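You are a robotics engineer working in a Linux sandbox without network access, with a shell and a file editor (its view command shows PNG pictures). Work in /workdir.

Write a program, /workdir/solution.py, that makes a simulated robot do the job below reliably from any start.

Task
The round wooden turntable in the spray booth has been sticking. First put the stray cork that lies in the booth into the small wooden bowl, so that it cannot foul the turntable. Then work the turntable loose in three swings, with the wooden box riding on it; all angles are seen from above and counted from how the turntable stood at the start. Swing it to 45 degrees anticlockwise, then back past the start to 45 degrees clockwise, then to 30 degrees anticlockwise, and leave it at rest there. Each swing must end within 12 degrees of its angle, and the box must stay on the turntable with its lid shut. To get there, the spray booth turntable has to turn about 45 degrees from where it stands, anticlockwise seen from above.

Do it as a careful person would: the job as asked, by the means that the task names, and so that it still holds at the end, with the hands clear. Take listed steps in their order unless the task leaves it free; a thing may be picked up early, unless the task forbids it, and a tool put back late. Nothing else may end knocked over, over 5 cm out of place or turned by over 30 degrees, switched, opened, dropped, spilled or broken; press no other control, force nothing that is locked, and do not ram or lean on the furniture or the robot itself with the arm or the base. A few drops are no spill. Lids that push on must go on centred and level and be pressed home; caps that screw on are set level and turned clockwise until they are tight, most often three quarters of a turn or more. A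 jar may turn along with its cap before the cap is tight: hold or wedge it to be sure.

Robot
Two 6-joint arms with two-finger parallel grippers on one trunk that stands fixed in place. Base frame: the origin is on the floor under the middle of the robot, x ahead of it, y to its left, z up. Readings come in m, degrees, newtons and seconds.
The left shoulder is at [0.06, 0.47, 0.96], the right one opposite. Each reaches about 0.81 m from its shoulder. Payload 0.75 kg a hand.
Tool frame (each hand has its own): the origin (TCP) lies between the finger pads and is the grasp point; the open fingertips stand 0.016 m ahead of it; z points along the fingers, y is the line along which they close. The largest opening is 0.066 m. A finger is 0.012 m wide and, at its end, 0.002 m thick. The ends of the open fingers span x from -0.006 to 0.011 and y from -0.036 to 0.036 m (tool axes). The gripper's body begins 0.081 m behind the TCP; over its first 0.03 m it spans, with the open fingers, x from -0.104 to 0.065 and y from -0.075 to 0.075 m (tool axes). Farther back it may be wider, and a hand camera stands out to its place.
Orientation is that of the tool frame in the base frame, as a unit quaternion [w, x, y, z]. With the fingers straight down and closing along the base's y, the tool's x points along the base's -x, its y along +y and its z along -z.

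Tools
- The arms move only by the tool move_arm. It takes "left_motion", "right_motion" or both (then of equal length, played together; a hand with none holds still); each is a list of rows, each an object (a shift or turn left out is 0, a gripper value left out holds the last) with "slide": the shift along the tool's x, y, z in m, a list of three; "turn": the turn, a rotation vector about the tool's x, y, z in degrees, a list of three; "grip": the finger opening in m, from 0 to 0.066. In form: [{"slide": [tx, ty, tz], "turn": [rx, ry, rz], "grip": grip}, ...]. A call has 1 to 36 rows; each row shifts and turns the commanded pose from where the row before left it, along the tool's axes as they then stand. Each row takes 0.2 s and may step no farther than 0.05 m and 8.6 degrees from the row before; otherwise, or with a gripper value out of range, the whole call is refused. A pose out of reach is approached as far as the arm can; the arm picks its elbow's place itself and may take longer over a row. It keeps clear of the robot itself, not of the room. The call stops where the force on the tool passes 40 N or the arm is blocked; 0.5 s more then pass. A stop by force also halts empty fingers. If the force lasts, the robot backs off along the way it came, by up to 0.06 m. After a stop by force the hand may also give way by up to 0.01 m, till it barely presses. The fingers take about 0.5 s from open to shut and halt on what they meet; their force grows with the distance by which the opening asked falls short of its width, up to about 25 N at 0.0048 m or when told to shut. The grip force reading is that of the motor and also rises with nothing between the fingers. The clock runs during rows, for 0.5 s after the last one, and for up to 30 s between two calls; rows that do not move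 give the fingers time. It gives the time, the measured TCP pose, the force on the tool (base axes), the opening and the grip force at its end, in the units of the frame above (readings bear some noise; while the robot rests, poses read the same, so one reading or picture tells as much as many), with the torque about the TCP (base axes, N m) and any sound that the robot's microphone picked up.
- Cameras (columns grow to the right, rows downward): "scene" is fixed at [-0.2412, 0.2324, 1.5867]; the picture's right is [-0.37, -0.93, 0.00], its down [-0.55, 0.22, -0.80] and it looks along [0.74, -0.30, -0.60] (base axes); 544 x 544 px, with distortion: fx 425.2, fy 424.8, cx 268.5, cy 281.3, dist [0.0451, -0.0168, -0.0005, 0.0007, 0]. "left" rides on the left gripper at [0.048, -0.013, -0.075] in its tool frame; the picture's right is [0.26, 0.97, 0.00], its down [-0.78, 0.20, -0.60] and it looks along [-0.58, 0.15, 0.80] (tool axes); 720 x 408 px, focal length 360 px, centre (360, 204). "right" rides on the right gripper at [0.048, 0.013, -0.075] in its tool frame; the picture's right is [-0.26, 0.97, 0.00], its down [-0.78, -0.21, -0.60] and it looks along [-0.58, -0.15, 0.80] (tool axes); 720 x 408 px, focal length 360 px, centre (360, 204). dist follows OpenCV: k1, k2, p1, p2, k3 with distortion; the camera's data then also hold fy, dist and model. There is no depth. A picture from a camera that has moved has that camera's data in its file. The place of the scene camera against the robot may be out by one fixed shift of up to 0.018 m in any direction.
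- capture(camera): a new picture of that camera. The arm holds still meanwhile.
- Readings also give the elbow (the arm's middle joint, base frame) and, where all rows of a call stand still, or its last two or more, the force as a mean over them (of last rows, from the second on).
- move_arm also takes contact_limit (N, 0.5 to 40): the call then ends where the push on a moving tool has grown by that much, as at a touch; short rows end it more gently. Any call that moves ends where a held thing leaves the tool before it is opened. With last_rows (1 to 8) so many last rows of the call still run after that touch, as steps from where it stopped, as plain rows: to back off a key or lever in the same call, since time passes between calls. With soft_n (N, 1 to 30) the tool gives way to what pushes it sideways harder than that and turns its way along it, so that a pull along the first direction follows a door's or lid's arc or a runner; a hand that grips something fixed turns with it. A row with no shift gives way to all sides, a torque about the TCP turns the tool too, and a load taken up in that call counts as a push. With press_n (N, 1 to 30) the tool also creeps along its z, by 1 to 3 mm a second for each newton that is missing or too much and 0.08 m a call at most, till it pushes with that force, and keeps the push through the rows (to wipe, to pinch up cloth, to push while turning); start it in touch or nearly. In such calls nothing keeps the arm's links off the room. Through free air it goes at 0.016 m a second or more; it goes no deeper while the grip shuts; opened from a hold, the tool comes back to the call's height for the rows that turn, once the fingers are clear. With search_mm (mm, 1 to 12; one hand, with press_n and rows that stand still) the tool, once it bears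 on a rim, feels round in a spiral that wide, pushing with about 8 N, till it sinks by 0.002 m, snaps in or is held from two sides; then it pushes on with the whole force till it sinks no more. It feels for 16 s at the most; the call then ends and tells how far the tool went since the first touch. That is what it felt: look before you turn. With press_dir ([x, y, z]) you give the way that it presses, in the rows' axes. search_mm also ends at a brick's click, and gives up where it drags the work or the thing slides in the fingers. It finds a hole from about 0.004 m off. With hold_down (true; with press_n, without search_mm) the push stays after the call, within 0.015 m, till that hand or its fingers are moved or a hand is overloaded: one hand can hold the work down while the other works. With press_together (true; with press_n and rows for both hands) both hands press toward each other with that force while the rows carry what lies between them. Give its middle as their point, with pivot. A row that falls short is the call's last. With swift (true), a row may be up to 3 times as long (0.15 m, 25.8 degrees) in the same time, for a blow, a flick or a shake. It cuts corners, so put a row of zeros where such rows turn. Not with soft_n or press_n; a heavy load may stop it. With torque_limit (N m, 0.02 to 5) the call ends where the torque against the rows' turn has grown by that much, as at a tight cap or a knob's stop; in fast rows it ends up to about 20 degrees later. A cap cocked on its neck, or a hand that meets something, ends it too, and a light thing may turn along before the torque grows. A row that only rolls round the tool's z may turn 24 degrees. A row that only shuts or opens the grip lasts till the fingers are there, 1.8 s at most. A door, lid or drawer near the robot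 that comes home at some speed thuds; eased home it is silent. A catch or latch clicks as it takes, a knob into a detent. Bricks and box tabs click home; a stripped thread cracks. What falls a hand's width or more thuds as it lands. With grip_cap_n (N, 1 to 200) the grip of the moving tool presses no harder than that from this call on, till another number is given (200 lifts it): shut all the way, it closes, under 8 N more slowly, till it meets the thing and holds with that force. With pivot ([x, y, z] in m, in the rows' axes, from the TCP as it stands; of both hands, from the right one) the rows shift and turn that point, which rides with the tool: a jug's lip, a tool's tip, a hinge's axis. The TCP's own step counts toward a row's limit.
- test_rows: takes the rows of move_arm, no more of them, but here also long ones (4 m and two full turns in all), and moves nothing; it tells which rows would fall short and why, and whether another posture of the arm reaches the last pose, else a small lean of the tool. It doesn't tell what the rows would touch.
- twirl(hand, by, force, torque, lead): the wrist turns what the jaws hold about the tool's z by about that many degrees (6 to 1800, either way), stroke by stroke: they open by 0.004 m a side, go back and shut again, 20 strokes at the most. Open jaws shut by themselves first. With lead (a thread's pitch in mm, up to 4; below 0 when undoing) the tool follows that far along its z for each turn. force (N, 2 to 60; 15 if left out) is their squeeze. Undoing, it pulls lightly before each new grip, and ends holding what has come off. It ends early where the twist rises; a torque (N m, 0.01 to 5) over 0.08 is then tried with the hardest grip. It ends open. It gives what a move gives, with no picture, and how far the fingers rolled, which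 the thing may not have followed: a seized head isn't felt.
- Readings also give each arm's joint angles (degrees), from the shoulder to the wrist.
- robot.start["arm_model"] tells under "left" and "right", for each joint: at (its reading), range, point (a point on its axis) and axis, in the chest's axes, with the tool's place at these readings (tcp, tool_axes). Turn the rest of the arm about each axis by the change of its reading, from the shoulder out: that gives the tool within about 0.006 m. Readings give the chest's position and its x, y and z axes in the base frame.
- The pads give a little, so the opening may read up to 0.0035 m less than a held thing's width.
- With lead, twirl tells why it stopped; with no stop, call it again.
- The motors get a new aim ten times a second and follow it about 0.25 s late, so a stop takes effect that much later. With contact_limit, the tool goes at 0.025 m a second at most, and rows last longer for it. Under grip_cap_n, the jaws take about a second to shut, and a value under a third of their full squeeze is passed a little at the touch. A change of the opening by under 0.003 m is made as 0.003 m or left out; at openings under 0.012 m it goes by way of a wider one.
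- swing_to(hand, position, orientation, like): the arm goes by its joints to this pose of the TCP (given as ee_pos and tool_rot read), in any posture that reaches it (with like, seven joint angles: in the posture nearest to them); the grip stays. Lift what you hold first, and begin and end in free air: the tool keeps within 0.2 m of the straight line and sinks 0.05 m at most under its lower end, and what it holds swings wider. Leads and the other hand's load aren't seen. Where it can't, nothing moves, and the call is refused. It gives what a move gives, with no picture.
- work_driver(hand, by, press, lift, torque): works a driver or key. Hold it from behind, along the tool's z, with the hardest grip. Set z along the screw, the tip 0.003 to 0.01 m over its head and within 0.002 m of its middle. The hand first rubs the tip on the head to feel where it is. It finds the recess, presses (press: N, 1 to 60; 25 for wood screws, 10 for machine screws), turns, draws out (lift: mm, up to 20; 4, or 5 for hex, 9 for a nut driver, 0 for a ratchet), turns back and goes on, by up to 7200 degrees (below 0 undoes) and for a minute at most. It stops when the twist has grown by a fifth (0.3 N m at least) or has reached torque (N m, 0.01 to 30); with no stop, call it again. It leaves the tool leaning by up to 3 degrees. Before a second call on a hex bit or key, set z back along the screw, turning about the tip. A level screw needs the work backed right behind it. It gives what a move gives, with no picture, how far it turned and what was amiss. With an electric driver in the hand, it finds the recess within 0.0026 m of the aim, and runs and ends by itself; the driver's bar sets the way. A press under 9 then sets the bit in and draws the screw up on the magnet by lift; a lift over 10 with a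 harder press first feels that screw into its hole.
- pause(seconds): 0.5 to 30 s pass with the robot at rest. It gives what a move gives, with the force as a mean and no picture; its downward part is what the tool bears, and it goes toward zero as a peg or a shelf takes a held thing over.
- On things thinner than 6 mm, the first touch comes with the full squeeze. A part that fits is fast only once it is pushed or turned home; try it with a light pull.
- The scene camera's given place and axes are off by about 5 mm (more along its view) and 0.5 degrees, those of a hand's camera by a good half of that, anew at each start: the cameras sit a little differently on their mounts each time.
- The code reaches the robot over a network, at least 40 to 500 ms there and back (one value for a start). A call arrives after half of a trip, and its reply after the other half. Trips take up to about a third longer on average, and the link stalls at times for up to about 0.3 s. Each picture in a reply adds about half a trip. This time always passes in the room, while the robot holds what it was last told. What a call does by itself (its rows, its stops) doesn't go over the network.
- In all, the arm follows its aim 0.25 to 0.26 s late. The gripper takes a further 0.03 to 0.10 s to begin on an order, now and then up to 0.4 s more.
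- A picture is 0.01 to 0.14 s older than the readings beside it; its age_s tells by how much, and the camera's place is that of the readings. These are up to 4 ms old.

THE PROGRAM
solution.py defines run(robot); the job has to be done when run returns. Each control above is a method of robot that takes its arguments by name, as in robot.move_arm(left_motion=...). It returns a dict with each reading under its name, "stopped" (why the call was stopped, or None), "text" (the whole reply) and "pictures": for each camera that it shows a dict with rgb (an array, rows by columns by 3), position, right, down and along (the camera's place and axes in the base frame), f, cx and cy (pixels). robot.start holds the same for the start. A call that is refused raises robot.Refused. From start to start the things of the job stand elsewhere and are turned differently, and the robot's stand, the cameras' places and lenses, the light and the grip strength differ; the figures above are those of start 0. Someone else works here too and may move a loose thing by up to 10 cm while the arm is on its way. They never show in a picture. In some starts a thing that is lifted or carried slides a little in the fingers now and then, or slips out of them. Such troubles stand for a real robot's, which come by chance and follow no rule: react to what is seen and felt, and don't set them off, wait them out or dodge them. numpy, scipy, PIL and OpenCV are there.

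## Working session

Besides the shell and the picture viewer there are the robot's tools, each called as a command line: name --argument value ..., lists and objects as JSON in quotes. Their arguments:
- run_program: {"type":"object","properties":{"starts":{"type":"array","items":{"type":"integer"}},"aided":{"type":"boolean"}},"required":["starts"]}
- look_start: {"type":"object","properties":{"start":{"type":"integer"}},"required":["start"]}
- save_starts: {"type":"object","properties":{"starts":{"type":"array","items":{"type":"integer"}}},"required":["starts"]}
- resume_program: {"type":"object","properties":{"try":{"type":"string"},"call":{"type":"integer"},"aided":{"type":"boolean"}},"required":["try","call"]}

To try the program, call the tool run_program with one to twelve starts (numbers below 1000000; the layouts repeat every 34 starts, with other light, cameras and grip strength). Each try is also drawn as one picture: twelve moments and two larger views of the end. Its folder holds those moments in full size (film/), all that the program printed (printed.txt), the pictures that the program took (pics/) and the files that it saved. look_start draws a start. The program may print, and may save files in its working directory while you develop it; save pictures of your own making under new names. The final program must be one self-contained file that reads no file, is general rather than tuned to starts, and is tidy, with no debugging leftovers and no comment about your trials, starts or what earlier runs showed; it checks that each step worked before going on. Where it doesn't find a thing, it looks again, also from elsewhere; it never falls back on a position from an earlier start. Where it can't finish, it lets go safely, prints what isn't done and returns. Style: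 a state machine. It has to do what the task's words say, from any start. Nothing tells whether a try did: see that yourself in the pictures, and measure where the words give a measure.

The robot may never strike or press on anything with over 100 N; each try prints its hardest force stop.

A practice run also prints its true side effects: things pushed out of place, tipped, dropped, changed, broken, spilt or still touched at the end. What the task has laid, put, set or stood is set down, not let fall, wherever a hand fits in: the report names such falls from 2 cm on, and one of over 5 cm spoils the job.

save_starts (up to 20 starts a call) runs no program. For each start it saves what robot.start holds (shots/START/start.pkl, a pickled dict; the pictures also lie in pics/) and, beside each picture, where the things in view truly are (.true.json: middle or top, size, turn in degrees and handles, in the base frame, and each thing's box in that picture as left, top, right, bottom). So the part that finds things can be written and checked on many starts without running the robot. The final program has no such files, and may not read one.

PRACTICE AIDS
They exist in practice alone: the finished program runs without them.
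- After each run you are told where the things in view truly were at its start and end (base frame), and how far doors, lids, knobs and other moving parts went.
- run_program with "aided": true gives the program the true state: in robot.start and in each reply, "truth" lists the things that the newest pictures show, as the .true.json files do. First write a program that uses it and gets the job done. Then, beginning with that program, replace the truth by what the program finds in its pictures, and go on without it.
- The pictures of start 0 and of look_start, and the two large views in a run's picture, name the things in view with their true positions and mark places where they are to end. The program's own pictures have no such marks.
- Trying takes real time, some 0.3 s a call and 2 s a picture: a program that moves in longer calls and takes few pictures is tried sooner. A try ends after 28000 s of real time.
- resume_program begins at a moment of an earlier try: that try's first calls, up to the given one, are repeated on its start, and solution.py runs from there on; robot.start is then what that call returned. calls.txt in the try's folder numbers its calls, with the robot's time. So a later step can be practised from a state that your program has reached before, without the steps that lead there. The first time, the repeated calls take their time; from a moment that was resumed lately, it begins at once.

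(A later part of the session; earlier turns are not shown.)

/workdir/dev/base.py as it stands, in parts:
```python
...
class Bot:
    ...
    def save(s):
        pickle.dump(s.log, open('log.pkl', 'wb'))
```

run_program --starts '[20401,20420,20422,20423,20425,20426,20427,20428,20430,20431,20432,20433]' --aided false

```text
start 20401: the program ran to its end; ended at 141 s after 77 calls; force stops 0; side effects: none; picture: runs/037_start20401/film.png
truly, at the start (base frame, m): bottle cork middle [0.492, 0.167, 0.887], turned 138.0 degrees; nut bowl middle [0.607, -0.007, 0.891], turned 122.0 degrees; spray booth turntable middle [0.69, 0.25, 0.906], turned to 0.0 degrees (shut 0.0, open 360.0); settled paint tin middle [0.47, -0.45, 0.927], turned -90.0 degrees; spray booth fan switch middle [0.381, -0.18, 1.156], turned to -0.0 degrees (shut 0.0, open 50.0); tin shaker door middle [0.679, -0.454, 1.101], turned to 0.0 degrees (shut 0.0, open 110.0); keepsake box lid middle [0.688, 0.25, 0.996], turned to -0.0 degrees (shut 0.0, open 100.0); keepsake box middle [0.69, 0.25, 0.954], turned -90.0 degrees
truly, at the end (base frame, m): bottle cork middle [0.617, -0.007, 0.894], turned 143.0 degrees; nut bowl middle [0.607, -0.007, 0.891], turned 122.0 degrees; spray booth turntable middle [0.69, 0.25, 0.906], turned to 27.8 degrees (shut 0.0, open 360.0); settled paint tin middle [0.47, -0.45, 0.927], turned -90.0 degrees; spray booth fan switch middle [0.381, -0.18, 1.156], turned to -0.0 degrees (shut 0.0, open 50.0); keepsake box lid middle [0.688, 0.249, 0.996], turned to -0.0 degrees (shut 0.0, open 100.0); tin shaker door middle [0.679, -0.454, 1.101], turned to 0.0 degrees (shut 0.0, open 110.0); keepsake box middle [0.69, 0.25, 0.954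], turned -62.0 degrees
truly, parts that move: spray booth turntable turns from 0 (shut) to 360 (open) degrees: 0 at the start, -46.1 to 46.4 on the way, 27.8 at the end; spray booth fan switch turns from 0 (shut) to 50 (open) degrees: -0 at the start, -0 to -0 on the way, -0 at the end; tin shaker door turns from 0 (shut) to 110 (open) degrees: 0 at the start, 0 to 0 on the way, 0 at the end; keepsake box lid turns from 0 (shut) to 100 (open) degrees: -0 at the start, -0 to -0 on the way, -0 at the end; lacquer spray can button slides from 0 (shut) to 3 (open) mm: -0 at the start, -0 to -0 on the way, -0 at the end; tin shaker start button slides from 0 (shut) to 4 (open) mm: -0 at the start, -0 to -0 on the way, -0 at the end
The swing to 45 degrees ended at 47.
The swing to -45 degrees ended at -43.
The swing to 30 degrees ended at 30.
Done: the cork is in the bowl and the turntable has made its three swings.

start 20420: the program ran to its end; ended at 159 s after 95 calls; force stops 0; side effects: none; picture: runs/037_start20420/film.png
truly, at the start (base frame, m): bottle cork middle [0.488, 0.056, 0.887], turned -22.0 degrees; nut bowl middle [0.584, 0.007, 0.891], turned 177.0 degrees; spray booth turntable middle [0.64, 0.25, 0.906], turned to 0.0 degrees (shut 0.0, open 360.0); spray booth fan switch middle [0.331, -0.18, 1.156], turned to -0.0 degrees (shut 0.0, open 50.0); keepsake box lid middle [0.638, 0.25, 0.996], turned to -0.0 degrees (shut 0.0, open 100.0); keepsake box middle [0.64, 0.25, 0.954], turned -90.0 degrees
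truly, at the end (base frame, m): bottle cork middle [0.584, 0.008, 0.894], turned -18.0 degrees; nut bowl middle [0.584, 0.007, 0.891], turned 177.0 degrees; spray booth turntable middle [0.64, 0.25, 0.906], turned to 30.3 degrees (shut 0.0, open 360.0); spray booth fan switch middle [0.331, -0.18, 1.156], turned to -0.0 degrees (shut 0.0, open 50.0); keepsake box lid middle [0.638, 0.249, 0.996], turned to -0.0 degrees (shut 0.0, open 100.0); settled paint tin middle [0.42, -0.45, 0.927], turned -90.0 degrees; keepsake box middle [0.64, 0.25, 0.954], turned -60.0 degrees
truly, parts that move: spray booth turntable turns from 0 (shut) to 360 (open) degrees: 0 at the start, -50.5 to 43.5 on the way, 30.3 at the end; spray booth fan switch turns from 0 (shut) to 50 (open) degrees: -0 at the start, -0 to -0 on the way, -0 at the end; keepsake box lid turns from 0 (shut) to 100 (open) degrees: -0 at the start, -0 to -0 on the way, -0 at the end; lacquer spray can button slides from 0 (shut) to 3 (open) mm: -0 at the start, -0 to -0 on the way, -0 at the end
The swing to 45 degrees ended at 42.
The swing to -45 degrees ended at -46.
The swing to 30 degrees ended at 30.
Done: the cork is in the bowl and the turntable has made its three swings.

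start 20422: the program ran to its end; ended at 128 s after 73 calls; force stops 0; side effects: none; picture: runs/037_start20422/film.png
truly, at the start (base frame, m): bottle cork middle [0.427, 0.012, 0.887], turned -33.0 degrees; spray booth turntable middle [0.69, 0.3, 0.906], turned to 0.0 degrees (shut 0.0, open 360.0); settled paint tin middle [0.47, -0.4, 0.927], turned -90.0 degrees; spray booth fan switch middle [0.381, -0.13, 1.156], turned to -0.0 degrees (shut 0.0, open 50.0); tin shaker door middle [0.679, -0.404, 1.101], turned to 0.0 degrees (shut 0.0, open 110.0); keepsake box lid middle [0.688, 0.3, 0.996], turned to -0.0 degrees (shut 0.0, open 100.0); drying rag middle [0.202, 0.66, 1.118], its own corners [[0.109, 0.651, 1.013], [0.293, 0.642, 1.031], [0.286, 0.676, 1.022], [0.1, 0.661, 1.04]], 14% lying open
truly, at the end (base frame, m): spray booth turntable middle [0.69, 0.3, 0.906], turned to 28.1 degrees (shut 0.0, open 360.0); settled paint tin middle [0.47, -0.4, 0.927], turned -90.0 degrees; drying rag middle [0.202, 0.66, 1.118], its own corners [[0.109, 0.651, 1.013], [0.293, 0.642, 1.031], [0.286, 0.676, 1.022], [0.1, 0.661, 1.04]], 14% lying open; spray booth fan switch middle [0.381, -0.13, 1.156], turned to -0.0 degrees (shut 0.0, open 50.0); keepsake box lid middle [0.688, 0.299, 0.996], turned to -0.0 degrees (shut 0.0, open 100.0); tin shaker door middle [0.679, -0.404, 1.101], turned to 0.0 degrees (shut 0.0, open 110.0); keepsake box middle [0.69, 0.3, 0.954], turned -62.0 degrees
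truly, parts that move: spray booth turntable turns from 0 (shut) to 360 (open) degrees: 0 at the start, -45.9 to 44.8 on the way, 28.1 at the end; spray booth fan switch turns from 0 (shut) to 50 (open) degrees: -0 at the start, -0 to -0 on the way, -0 at the end; tin shaker door turns from 0 (shut) to 110 (open) degrees: 0 at the start, 0 to 0 on the way, 0 at the end; keepsake box lid turns from 0 (shut) to 100 (open) degrees: -0 at the start, -0 to -0 on the way, -0 at the end; tin shaker start button slides from 0 (shut) to 4 (open) mm: -0 at the start, -0 to -0 on the way, -0 at the end; tin shaker stop button slides from 0 (shut) to 4 (open) mm: -0 at the start, -0 to -0 on the way, -0 at the end; lacquer spray can button slides from 0 (shut) to 3 (open) mm: -0 at the start, -0 to -0 on the way, -0 at the end
The swing to 45 degrees ended at 44.
The swing to -45 degrees ended at -45.
The swing to 30 degrees ended at 29.
Done: the cork is in the bowl and the turntable has made its three swings.

start 20423: the program ran to its end; ended at 122 s after 73 calls; force stops 0; side effects: none; picture: runs/037_start20423/film.png
truly, at the start (base frame, m): bottle cork middle [0.398, 0.201, 0.887], turned 69.0 degrees; nut bowl middle [0.558, 0.002, 0.891], turned -82.0 degrees; spray booth turntable middle [0.64, 0.25, 0.906], turned to 0.0 degrees (shut 0.0, open 360.0); settled paint tin middle [0.42, -0.45, 0.927], turned -90.0 degrees; spray booth fan switch middle [0.331, -0.18, 1.156], turned to -0.0 degrees (shut 0.0, open 50.0); tin shaker door middle [0.629, -0.454, 1.101], turned to 0.0 degrees (shut 0.0, open 110.0); keepsake box lid middle [0.638, 0.25, 0.996], turned to -0.0 degrees (shut 0.0, open 100.0); tin shaker stop button middle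 [0.634, -0.472, 0.912], slid to -0.0 (shut 0.0, open 0.004); tin shaker start button middle [0.634, -0.428, 0.912], slid to -0.0 (shut 0.0, open 0.004); keepsake box middle [0.64, 0.25, 0.954], turned -90.0 degrees
truly, at the end (base frame, m): bottle cork middle [0.555, 0.002, 0.894], turned 63.0 degrees; nut bowl middle [0.558, 0.002, 0.891], turned -82.0 degrees; spray booth turntable middle [0.64, 0.25, 0.906], turned to 27.6 degrees (shut 0.0, open 360.0); settled paint tin middle [0.42, -0.45, 0.927], turned -90.0 degrees; spray booth fan switch middle [0.331, -0.18, 1.156], turned to -0.0 degrees (shut 0.0, open 50.0); tin shaker door middle [0.629, -0.454, 1.101], turned to 0.0 degrees (shut 0.0, open 110.0); keepsake box lid middle [0.638, 0.249, 0.996], turned to -0.0 degrees (shut 0.0, open 100.0); keepsake box middle [0.64, 0.25, 0.954], turned -62.0 degrees; tin shaker stop button middle [0.634, -0.472, 0.912], slid to -0.0 (shut 0.0, open 0.004); tin shaker start button middle [0.634, -0.428, 0.912], slid to -0.0 (shut 0.0, open 0.004)
truly, parts that move: spray booth turntable turns from 0 (shut) to 360 (open) degrees: 0 at the start, -43.1 to 45.7 on the way, 27.6 at the end; spray booth fan switch turns from 0 (shut) to 50 (open) degrees: -0 at the start, -0 to -0 on the way, -0 at the end; tin shaker door turns from 0 (shut) to 110 (open) degrees: 0 at the start, 0 to 0 on the way, 0 at the end; keepsake box lid turns from 0 (shut) to 100 (open) degrees: -0 at the start, -0 to -0 on the way, -0 at the end; tin shaker stop button slides from 0 (shut) to 4 (open) mm: -0 at the start, -0 to -0 on the way, -0 at the end; tin shaker start button slides from 0 (shut) to 4 (open) mm: -0 at the start, -0 to -0 on the way, -0 at the end; lacquer spray can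 button slides from 0 (shut) to 3 (open) mm: -0 at the start, -0 to -0 on the way, -0 at the end
The swing to 45 degrees ended at 45.
The swing to -45 degrees ended at -42.
The swing to 30 degrees ended at 28.
Done: the cork is in the bowl and the turntable has made its three swings.

start 20425: the program ran to its end; ended at 125 s after 73 calls; force stops 0; side effects: none; picture: runs/037_start20425/film.png
truly, at the start (base frame, m): bottle cork middle [0.425, 0.174, 0.887], turned -37.0 degrees; nut bowl middle [0.625, -0.009, 0.891], turned -124.0 degrees; spray booth turntable middle [0.64, 0.25, 0.906], turned to 0.0 degrees (shut 0.0, open 360.0); settled paint tin middle [0.42, -0.45, 0.927], turned -90.0 degrees; spray booth fan switch middle [0.331, -0.18, 1.156], turned to -0.0 degrees (shut 0.0, open 50.0); tin shaker door middle [0.629, -0.454, 1.101], turned to 0.0 degrees (shut 0.0, open 110.0); keepsake box lid middle [0.638, 0.25, 0.996], turned to -0.0 degrees (shut 0.0, open 100.0); keepsake box middle [0.64, 0.25, 0.954], turned -90.0 degrees; tin shaker stop button middle [0.634, -0.472, 0.912], slid to -0.0 (shut 0.0, open 0.004); tin shaker start button middle [0.634, -0.428, 0.912], slid to -0.0 (shut 0.0, open 0.004)
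truly, at the end (base frame, m): bottle cork middle [0.629, -0.014, 0.894], turned -38.0 degrees; nut bowl middle [0.625, -0.009, 0.891], turned -124.0 degrees; spray booth turntable middle [0.64, 0.25, 0.906], turned to 29.2 degrees (shut 0.0, open 360.0); settled paint tin middle [0.42, -0.45, 0.927], turned -90.0 degrees; spray booth fan switch middle [0.331, -0.18, 1.156], turned to -0.0 degrees (shut 0.0, open 50.0); tin shaker door middle [0.629, -0.454, 1.101], turned to 0.0 degrees (shut 0.0, open 110.0); keepsake box lid middle [0.638, 0.249, 0.996], turned to -0.0 degrees (shut 0.0, open 100.0); keepsake box middle [0.64, 0.25, 0.954], turned -61.0 degrees; tin shaker stop button middle [0.634, -0.472, 0.912], slid to -0.0 (shut 0.0, open 0.004); tin shaker start button middle [0.634, -0.428, 0.912], slid to -0.0 (shut 0.0, open 0.004)
truly, parts that move: spray booth turntable turns from 0 (shut) to 360 (open) degrees: 0 at the start, -46.1 to 45.6 on the way, 29.2 at the end; spray booth fan switch turns from 0 (shut) to 50 (open) degrees: -0 at the start, -0 to -0 on the way, -0 at the end; tin shaker door turns from 0 (shut) to 110 (open) degrees: 0 at the start, 0 to 0 on the way, 0 at the end; keepsake box lid turns from 0 (shut) to 100 (open) degrees: -0 at the start, -0 to -0 on the way, -0 at the end; tin shaker stop button slides from 0 (shut) to 4 (open) mm: -0 at the start, -0 to -0 on the way, -0 at the end; tin shaker start button slides from 0 (shut) to 4 (open) mm: -0 at the start, -0 to -0 on the way, -0 at the end; lacquer spray can button slides from 0 (shut) to 3 (open) mm: -0 at the start, -0 to -0 on the way, -0 at the end
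The swing to 45 degrees ended at 44.
The swing to -45 degrees ended at -45.
The swing to 30 degrees ended at 29.
Done: the cork is in the bowl and the turntable has made its three swings.

start 20426: the program ran to its end; ended at 149 s after 78 calls; force stops 0; side effects: none; picture: runs/037_start20426/film.png
truly, at the start (base frame, m): bottle cork middle [0.533, 0.341, 0.887], turned 142.0 degrees; nut bowl middle [0.556, 0.012, 0.891], turned 79.0 degrees; spray booth turntable middle [0.74, 0.25, 0.906], turned to 0.0 degrees (shut 0.0, open 360.0); keepsake box lid middle [0.738, 0.25, 0.996], turned to -0.0 degrees (shut 0.0, open 100.0); keepsake box middle [0.74, 0.25, 0.954], turned -90.0 degrees
truly, at the end (base frame, m): bottle cork middle [0.555, 0.011, 0.894], turned 111.0 degrees; nut bowl middle [0.556, 0.012, 0.891], turned 79.0 degrees; spray booth turntable middle [0.74, 0.25, 0.906], turned to 30.2 degrees (shut 0.0, open 360.0); spray booth fan switch middle [0.431, -0.18, 1.156], turned to -0.0 degrees (shut 0.0, open 50.0); keepsake box lid middle [0.738, 0.249, 0.996], turned to -0.0 degrees (shut 0.0, open 100.0); keepsake box middle [0.74, 0.25, 0.954], turned -60.0 degrees; settled paint tin middle [0.52, -0.45, 0.927], turned -90.0 degrees
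truly, parts that move: spray booth turntable turns from 0 (shut) to 360 (open) degrees: 0 at the start, -49.9 to 45.7 on the way, 30.2 at the end; keepsake box lid turns from 0 (shut) to 100 (open) degrees: -0 at the start, -0 to -0 on the way, -0 at the end; lacquer spray can button slides from 0 (shut) to 3 (open) mm: -0 at the start, -0 to -0 on the way, -0 at the end; spray booth fan switch turns from 0 (shut) to 50 (open) degrees: -0 at the start, -0 to -0 on the way, -0 at the end
The swing to 45 degrees ended at 44.
The swing to -45 degrees ended at -47.
The swing to 30 degrees ended at 31.
Done: the cork is in the bowl and the turntable has made its three swings.

start 20427: the program ran to its end; ended at 161 s after 74 calls; force stops 0; side effects: none; picture: runs/037_start20427/film.png
truly, at the start (base frame, m): bottle cork middle [0.49, 0.123, 0.887], turned 173.0 degrees; nut bowl middle [0.554, -0.013, 0.891], turned 123.0 degrees; spray booth turntable middle [0.74, 0.25, 0.906], turned to 0.0 degrees (shut 0.0, open 360.0); spray booth fan switch middle [0.431, -0.18, 1.156], turned to -0.0 degrees (shut 0.0, open 50.0); keepsake box lid middle [0.738, 0.25, 0.996], turned to -0.0 degrees (shut 0.0, open 100.0)
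truly, at the end (base frame, m): bottle cork middle [0.555, -0.012, 0.894], turned 167.0 degrees; nut bowl middle [0.554, -0.013, 0.891], turned 123.0 degrees; spray booth turntable middle [0.74, 0.25, 0.906], turned to 27.2 degrees (shut 0.0, open 360.0); spray booth fan switch middle [0.431, -0.18, 1.156], turned to -0.0 degrees (shut 0.0, open 50.0); keepsake box lid middle [0.738, 0.249, 0.996], turned to -0.0 degrees (shut 0.0, open 100.0); keepsake box middle [0.74, 0.25, 0.954], turned -63.0 degrees; settled paint tin middle [0.52, -0.45, 0.927], turned -90.0 degrees
truly, parts that move: spray booth turntable turns from 0 (shut) to 360 (open) degrees: 0 at the start, -47.5 to 44.2 on the way, 27.2 at the end; spray booth fan switch turns from 0 (shut) to 50 (open) degrees: -0 at the start, -0 to -0 on the way, -0 at the end; keepsake box lid turns from 0 (shut) to 100 (open) degrees: -0 at the start, -0 to -0 on the way, -0 at the end; lacquer spray can button slides from 0 (shut) to 3 (open) mm: -0 at the start, -0 to -0 on the way, -0 at the end
The swing to 45 degrees ended at 43.
The swing to -45 degrees ended at -44.
The swing to 30 degrees ended at 27.
Done: the cork is in the bowl and the turntable has made its three swings.

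start 20428: the program ran to its end; ended at 139 s after 75 calls; force stops 1, the hardest at 40 N; side effects: none; picture: runs/037_start20428/film.png
truly, at the start (base frame, m): bottle cork middle [0.613, 0.02, 0.887], turned 20.0 degrees; nut bowl middle [0.463, -0.003, 0.891], turned 113.0 degrees; spray booth turntable middle [0.59, 0.3, 0.906], turned to 0.0 degrees (shut 0.0, open 360.0); settled paint tin middle [0.37, -0.4, 0.927], turned -90.0 degrees; keepsake box lid middle [0.588, 0.3, 0.996], turned to -0.0 degrees (shut 0.0, open 100.0); tin shaker door middle [0.579, -0.404, 1.101], turned to 0.0 degrees (shut 0.0, open 110.0); keepsake box middle [0.59, 0.3, 0.954], turned -90.0 degrees; spray booth fan switch middle [0.281, -0.13, 1.156], turned to -0.0 degrees (shut 0.0, open 50.0); tin shaker stop button middle [0.584, -0.422, 0.912], slid to -0.0 (shut 0.0, open 0.004); tin shaker start button middle [0.584, -0.378, 0.912], slid to -0.0 (shut 0.0, open 0.004); resin inlay tile middle [0.38, -0.8, 0.888], turned -82.0 degrees; curing box door middle [0.579, -0.805, 1.066], turned to 0.0 degrees (shut 0.0, open 110.0)
truly, at the end (base frame, m): bottle cork middle [0.462, -0.002, 0.894], turned 17.0 degrees; nut bowl middle [0.463, -0.003, 0.891], turned 113.0 degrees; spray booth turntable middle [0.59, 0.3, 0.906], turned to 27.7 degrees (shut 0.0, open 360.0); settled paint tin middle [0.37, -0.4, 0.927], turned -90.0 degrees; tin shaker door middle [0.579, -0.404, 1.101], turned to 0.0 degrees (shut 0.0, open 110.0); spray booth fan switch middle [0.281, -0.13, 1.156], turned to -0.0 degrees (shut 0.0, open 50.0); keepsake box lid middle [0.588, 0.299, 0.996], turned to -0.0 degrees (shut 0.0, open 100.0); tin shaker stop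 button middle [0.584, -0.422, 0.912], slid to -0.0 (shut 0.0, open 0.004); tin shaker start button middle [0.584, -0.378, 0.912], slid to -0.0 (shut 0.0, open 0.004); keepsake box middle [0.59, 0.3, 0.954], turned -62.0 degrees; resin inlay tile middle [0.38, -0.8, 0.888], turned -82.0 degrees; curing box door middle [0.579, -0.805, 1.066], turned to 0.0 degrees (shut 0.0, open 110.0)
truly, parts that move: spray booth turntable turns from 0 (shut) to 360 (open) degrees: 0 at the start, -47.6 to 45 on the way, 27.7 at the end; keepsake box lid turns from 0 (shut) to 100 (open) degrees: -0 at the start, -0 to -0 on the way, -0 at the end; tin shaker door turns from 0 (shut) to 110 (open) degrees: 0 at the start, 0 to 0 on the way, 0 at the end; spray booth fan switch turns from 0 (shut) to 50 (open) degrees: -0 at the start, -0 to -0 on the way, -0 at the end; tin shaker stop button slides from 0 (shut) to 4 (open) mm: -0 at the start, -0 to -0 on the way, -0 at the end; tin shaker start button slides from 0 (shut) to 4 (open) mm: -0 at the start, -0 to -0 on the way, -0 at the end; curing box door turns from 0 (shut) to 110 (open) degrees: 0 at the start, 0 to 0 on the way, 0 at the end; lacquer spray can button slides from 0 (shut) to 3 (open) mm: -0 at the start, -0 to -0 on the way, -0 at the end
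'carry_cork' was stopped: stopped in row 3 (left hand): the force on the tool passed its limit at 40 N (the readings are from after the stop); the commanded pose is now the measured one
The swing to 45 degrees ended at 44.
The swing to -45 degrees ended at -45.
The swing to 30 degrees ended at 28.
Done: the cork is in the bowl and the turntable has made its three swings.

start 20430: the program ran to its end; ended at 143 s after 74 calls; force stops 0; side effects: none; picture: runs/037_start20430/film.png
truly, at the start (base frame, m): bottle cork middle [0.514, 0.09, 0.887], turned 80.0 degrees; nut bowl middle [0.597, -0.022, 0.891], turned 35.0 degrees; spray booth turntable middle [0.69, 0.25, 0.906], turned to 0.0 degrees (shut 0.0, open 360.0); spray booth fan switch middle [0.381, -0.18, 1.156], turned to -0.0 degrees (shut 0.0, open 50.0); keepsake box lid middle [0.688, 0.25, 0.996], turned to -0.0 degrees (shut 0.0, open 100.0); keepsake box middle [0.69, 0.25, 0.954], turned -90.0 degrees
truly, at the end (base frame, m): bottle cork middle [0.602, -0.024, 0.894], turned 76.0 degrees; nut bowl middle [0.597, -0.022, 0.891], turned 35.0 degrees; spray booth turntable middle [0.69, 0.25, 0.906], turned to 28.0 degrees (shut 0.0, open 360.0); spray booth fan switch middle [0.381, -0.18, 1.156], turned to -0.0 degrees (shut 0.0, open 50.0); keepsake box lid middle [0.688, 0.249, 0.996], turned to -0.0 degrees (shut 0.0, open 100.0); keepsake box middle [0.69, 0.25, 0.954], turned -62.0 degrees; settled paint tin middle [0.47, -0.45, 0.927], turned -90.0 degrees
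truly, parts that move: spray booth turntable turns from 0 (shut) to 360 (open) degrees: 0 at the start, -45 to 44.4 on the way, 28 at the end; spray booth fan switch turns from 0 (shut) to 50 (open) degrees: -0 at the start, -0 to -0 on the way, -0 at the end; keepsake box lid turns from 0 (shut) to 100 (open) degrees: -0 at the start, -0 to -0 on the way, -0 at the end; lacquer spray can button slides from 0 (shut) to 3 (open) mm: -0 at the start, -0 to -0 on the way, -0 at the end
The swing to 45 degrees ended at 42.
The swing to -45 degrees ended at -42.
The swing to 30 degrees ended at 29.
Done: the cork is in the bowl and the turntable has made its three swings.

start 20431: the program ran to its end; ended at 155 s after 82 calls; force stops 1, the hardest at 40 N; side effects: none; picture: runs/037_start20431/film.png
truly, at the start (base frame, m): bottle cork middle [0.519, 0.281, 0.887], turned 59.0 degrees; nut bowl middle [0.603, -0.079, 0.891], turned 167.0 degrees; spray booth turntable middle [0.74, 0.25, 0.906], turned to 0.0 degrees (shut 0.0, open 360.0); spray booth fan switch middle [0.431, -0.18, 1.156], turned to -0.0 degrees (shut 0.0, open 50.0); settled paint tin middle [0.52, -0.45, 0.927], turned -90.0 degrees; keepsake box lid middle [0.738, 0.25, 0.996], turned to -0.0 degrees (shut 0.0, open 100.0); keepsake box middle [0.74, 0.25, 0.954], turned -90.0 degrees; tin shaker door middle [0.729, -0.454, 1.101], turned to 0.0 degrees (shut 0.0, open 110.0)
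truly, at the end (base frame, m): bottle cork middle [0.603, -0.077, 0.894], turned 44.0 degrees; nut bowl middle [0.603, -0.079, 0.891], turned 167.0 degrees; spray booth turntable middle [0.74, 0.25, 0.906], turned to 28.7 degrees (shut 0.0, open 360.0); spray booth fan switch middle [0.431, -0.18, 1.156], turned to -0.0 degrees (shut 0.0, open 50.0); settled paint tin middle [0.52, -0.45, 0.927], turned -90.0 degrees; keepsake box lid middle [0.738, 0.249, 0.996], turned to -0.0 degrees (shut 0.0, open 100.0); keepsake box middle [0.74, 0.25, 0.954], turned -61.0 degrees; tin shaker door middle [0.729, -0.454, 1.101], turned to 0.0 degrees (shut 0.0, open 110.0)
truly, parts that move: spray booth turntable turns from 0 (shut) to 360 (open) degrees: 0 at the start, -47.5 to 45.2 on the way, 28.7 at the end; spray booth fan switch turns from 0 (shut) to 50 (open) degrees: -0 at the start, -0 to -0 on the way, -0 at the end; keepsake box lid turns from 0 (shut) to 100 (open) degrees: -0 at the start, -0 to -0 on the way, -0 at the end; tin shaker door turns from 0 (shut) to 110 (open) degrees: 0 at the start, 0 to 0 on the way, 0 at the end; lacquer spray can button slides from 0 (shut) to 3 (open) mm: -0 at the start, -0 to -0 on the way, -0 at the end; tin shaker start button slides from 0 (shut) to 4 (open) mm: -0 at the start, -0 to -0 on the way, -0 at the end; tin shaker stop button slides from 0 (shut) to 4 (open) mm: -0 at the start, -0 to -0 on the way, -0 at the end
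'set_down_cork' was stopped: stopped in row 4 (left hand): the force on the tool passed its limit at 40 N (the readings are from after the stop); the commanded pose is now the measured one
The swing to 45 degrees ended at 44.
The swing to -45 degrees ended at -44.
The swing to 30 degrees ended at 29.
Done: the cork is in the bowl and the turntable has made its three swings.

start 20432: the program ran to its end; ended at 143 s after 74 calls; force stops 0; side effects: none; picture: runs/037_start20432/film.png
truly, at the start (base frame, m): bottle cork middle [0.51, 0.225, 0.887], turned 47.0 degrees; nut bowl middle [0.582, 0.045, 0.891], turned 125.0 degrees; spray booth turntable middle [0.74, 0.25, 0.906], turned to 0.0 degrees (shut 0.0, open 360.0); spray booth fan switch middle [0.431, -0.18, 1.156], turned to -0.0 degrees (shut 0.0, open 50.0); keepsake box lid middle [0.738, 0.25, 0.996], turned to -0.0 degrees (shut 0.0, open 100.0); keepsake box middle [0.74, 0.25, 0.954], turned -90.0 degrees
truly, at the end (base frame, m): bottle cork middle [0.581, 0.047, 0.894], turned 37.0 degrees; nut bowl middle [0.582, 0.045, 0.891], turned 125.0 degrees; spray booth turntable middle [0.74, 0.25, 0.906], turned to 30.4 degrees (shut 0.0, open 360.0); spray booth fan switch middle [0.431, -0.18, 1.156], turned to -0.0 degrees (shut 0.0, open 50.0); keepsake box lid middle [0.738, 0.249, 0.996], turned to -0.0 degrees (shut 0.0, open 100.0); keepsake box middle [0.74, 0.25, 0.954], turned -60.0 degrees; settled paint tin middle [0.52, -0.45, 0.927], turned -90.0 degrees
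truly, parts that move: spray booth turntable turns from 0 (shut) to 360 (open) degrees: 0 at the start, -48.6 to 45.7 on the way, 30.4 at the end; spray booth fan switch turns from 0 (shut) to 50 (open) degrees: -0 at the start, -0 to -0 on the way, -0 at the end; keepsake box lid turns from 0 (shut) to 100 (open) degrees: -0 at the start, -0 to -0 on the way, -0 at the end; lacquer spray can button slides from 0 (shut) to 3 (open) mm: -0 at the start, -0 to -0 on the way, -0 at the end
The swing to 45 degrees ended at 43.
The swing to -45 degrees ended at -45.
The swing to 30 degrees ended at 30.
Done: the cork is in the bowl and the turntable has made its three swings.

start 20433: the program ran to its end; ended at 150 s after 74 calls; force stops 0; side effects: none; picture: runs/037_start20433/film.png
truly, at the start (base frame, m): bottle cork middle [0.558, 0.211, 0.887], turned 55.0 degrees; nut bowl middle [0.526, 0.042, 0.891], turned 83.0 degrees; spray booth turntable middle [0.74, 0.3, 0.906], turned to 0.0 degrees (shut 0.0, open 360.0); spray booth fan switch middle [0.431, -0.13, 1.156], turned to -0.0 degrees (shut 0.0, open 50.0); keepsake box lid middle [0.738, 0.3, 0.996], turned to -0.0 degrees (shut 0.0, open 100.0)
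truly, at the end (base frame, m): bottle cork middle [0.522, 0.046, 0.894], turned 2.0 degrees; nut bowl middle [0.526, 0.042, 0.891], turned 83.0 degrees; spray booth turntable middle [0.74, 0.3, 0.906], turned to 28.0 degrees (shut 0.0, open 360.0); spray booth fan switch middle [0.431, -0.13, 1.156], turned to -0.0 degrees (shut 0.0, open 50.0); keepsake box lid middle [0.738, 0.299, 0.996], turned to -0.0 degrees (shut 0.0, open 100.0); keepsake box middle [0.74, 0.3, 0.954], turned -62.0 degrees; settled paint tin middle [0.52, -0.4, 0.927], turned -90.0 degrees
truly, parts that move: spray booth turntable turns from 0 (shut) to 360 (open) degrees: 0 at the start, -48.1 to 43.9 on the way, 28 at the end; spray booth fan switch turns from 0 (shut) to 50 (open) degrees: -0 at the start, -0 to -0 on the way, -0 at the end; keepsake box lid turns from 0 (shut) to 100 (open) degrees: -0 at the start, -0 to -0 on the way, -0 at the end; lacquer spray can button slides from 0 (shut) to 3 (open) mm: -0 at the start, -0 to -0 on the way, -0 at the end
The swing to 45 degrees ended at 43.
The swing to -45 degrees ended at -46.
The swing to 30 degrees ended at 29.
Done: the cork is in the bowl and the turntable has made its three swings.
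```

```bash
cd /workdir; md5sum solution.py dev/final_v3.py; wc -l solution.py; ls runs | tail -20; ls runs/037_start20422 runs/037_start20422/pics runs/037_start20422/film; cat runs/037_start20422/printed.txt
```

```text
cc68fa3074bde58e7e066b2ca09b8e03  solution.py
cc68fa3074bde58e7e066b2ca09b8e03  dev/final_v3.py
1307 solution.py
036_start10201
036_start274
036_start278
036_start279
036_start283
036_start291
036_start296
036_start305
037_start20401
037_start20420
037_start20422
037_start20423
037_start20425
037_start20426
037_start20427
037_start20428
037_start20430
037_start20431
037_start20432
037_start20433
runs/037_start20422:
calls.txt
film
film.png
pics
printed.txt
solution.py

runs/037_start20422/film:
00_0s.png
01_14s.png
02_27s.png
03_33s.png
04_42s.png
05_53s.png
06_67s.png
07_82s.png
08_94s.png
09_106s.png
10_120s.png
11_128s.png

runs/037_start20422/pics:
000_left.json
000_left.png
000_right.json
000_right.png
000_scene.json
000_scene.png
003_left.json
003_left.png
006_left.json
006_left.png
008_left.json
008_left.png
011_left.json
011_left.png
013_left.json
013_left.png
016_left.json
016_left.png
018_left.json
018_left.png
021_left.json
021_left.png
024_scene.json
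024_scene.png
025_left.json
025_left.png
027_scene.json
027_scene.png
028_left.json
028_left.png
030_left.json
030_left.png
037_left.json
037_left.png
039_left.json
039_left.png
050_left.json
050_left.png
053_left.json
053_left.png
065_left.json
065_left.png
079_left.json
079_left.png
092_left.json
092_left.png
The swing to 45 degrees ended at 44.
The swing to -45 degrees ended at -45.
The swing to 30 degrees ended at 29.
Done: the cork is in the bowl and the turntable has made its three swings.
```

View /workdir/runs/037_start20422/film.png

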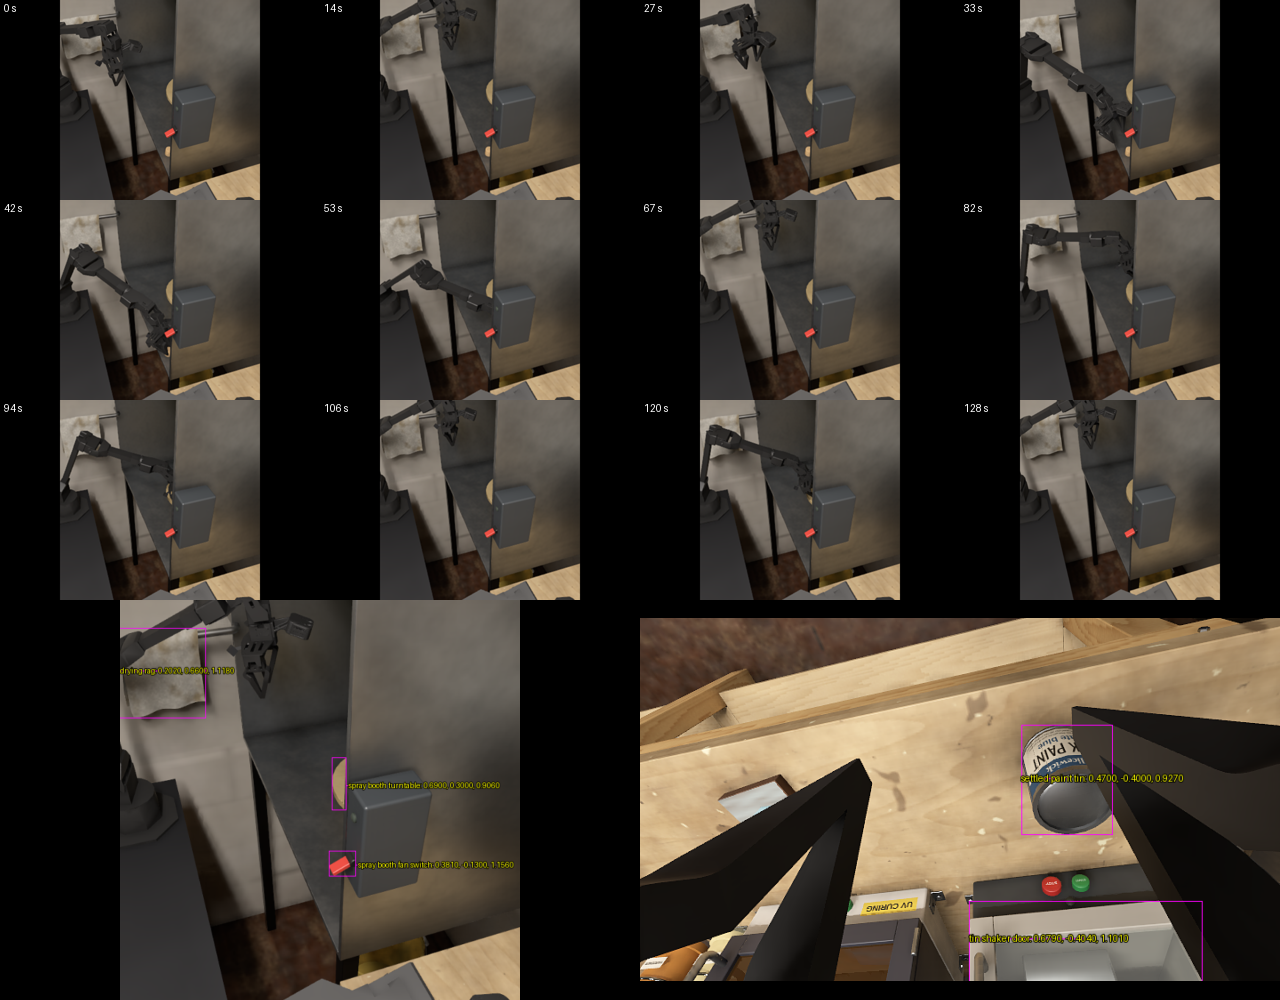

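```bash
cd /workdir; cat runs/037_start20422/calls.txt | cut -c1-140 | sed -n 25,100p; python3 - <<'E'
from PIL import Image, ImageDraw
names=['037','039','050','053','065','092']
W=Image.new('RGB',(1440,408*3))
for i,n in enumerate(names):
    im=Image.open(f'runs/037_start20422/pics/{n}_left.png').convert('RGB')
    ImageDraw.Draw(im).text((5,5),n,fill=(255,255,0))
    W.paste(im,((i%2)*720,(i//2)*408))
W.save('/tmp/v20422.png')
E
```

```text
25 38.0 s capture
26 41.8 s move_arm
27 43.1 s move_arm
28 44.6 s move_arm
29 46.9 s move_arm
30 47.0 s capture
31 48.7 s move_arm
32 48.9 s capture
33 50.3 s move_arm
34 51.8 s move_arm
35 53.3 s move_arm
36 55.5 s move_arm
37 57.7 s move_arm
38 59.1 s move_arm
39 60.6 s move_arm
40 62.1 s move_arm
41 62.2 s capture
42 67.1 s move_arm
43 67.3 s capture
44 69.2 s move_arm
45 72.0 s move_arm
46 75.7 s move_arm
47 77.3 s move_arm
48 79.4 s move_arm
49 80.6 s move_arm
50 82.5 s move_arm
51 84.9 s move_arm
52 86.2 s move_arm
53 86.3 s capture
54 87.7 s move_arm
55 90.8 s move_arm
56 94.5 s move_arm
57 96.1 s move_arm
58 99.9 s move_arm
59 101.3 s move_arm
60 103.2 s move_arm
61 105.8 s move_arm
62 107.0 s move_arm
63 107.2 s capture
64 108.7 s move_arm
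65 111.7 s move_arm
66 115.4 s move_arm
67 117.0 s move_arm
68 120.3 s move_arm
69 121.5 s move_arm
70 123.4 s move_arm
71 126.0 s move_arm
72 127.7 s move_arm
73 127.9 s capture
```

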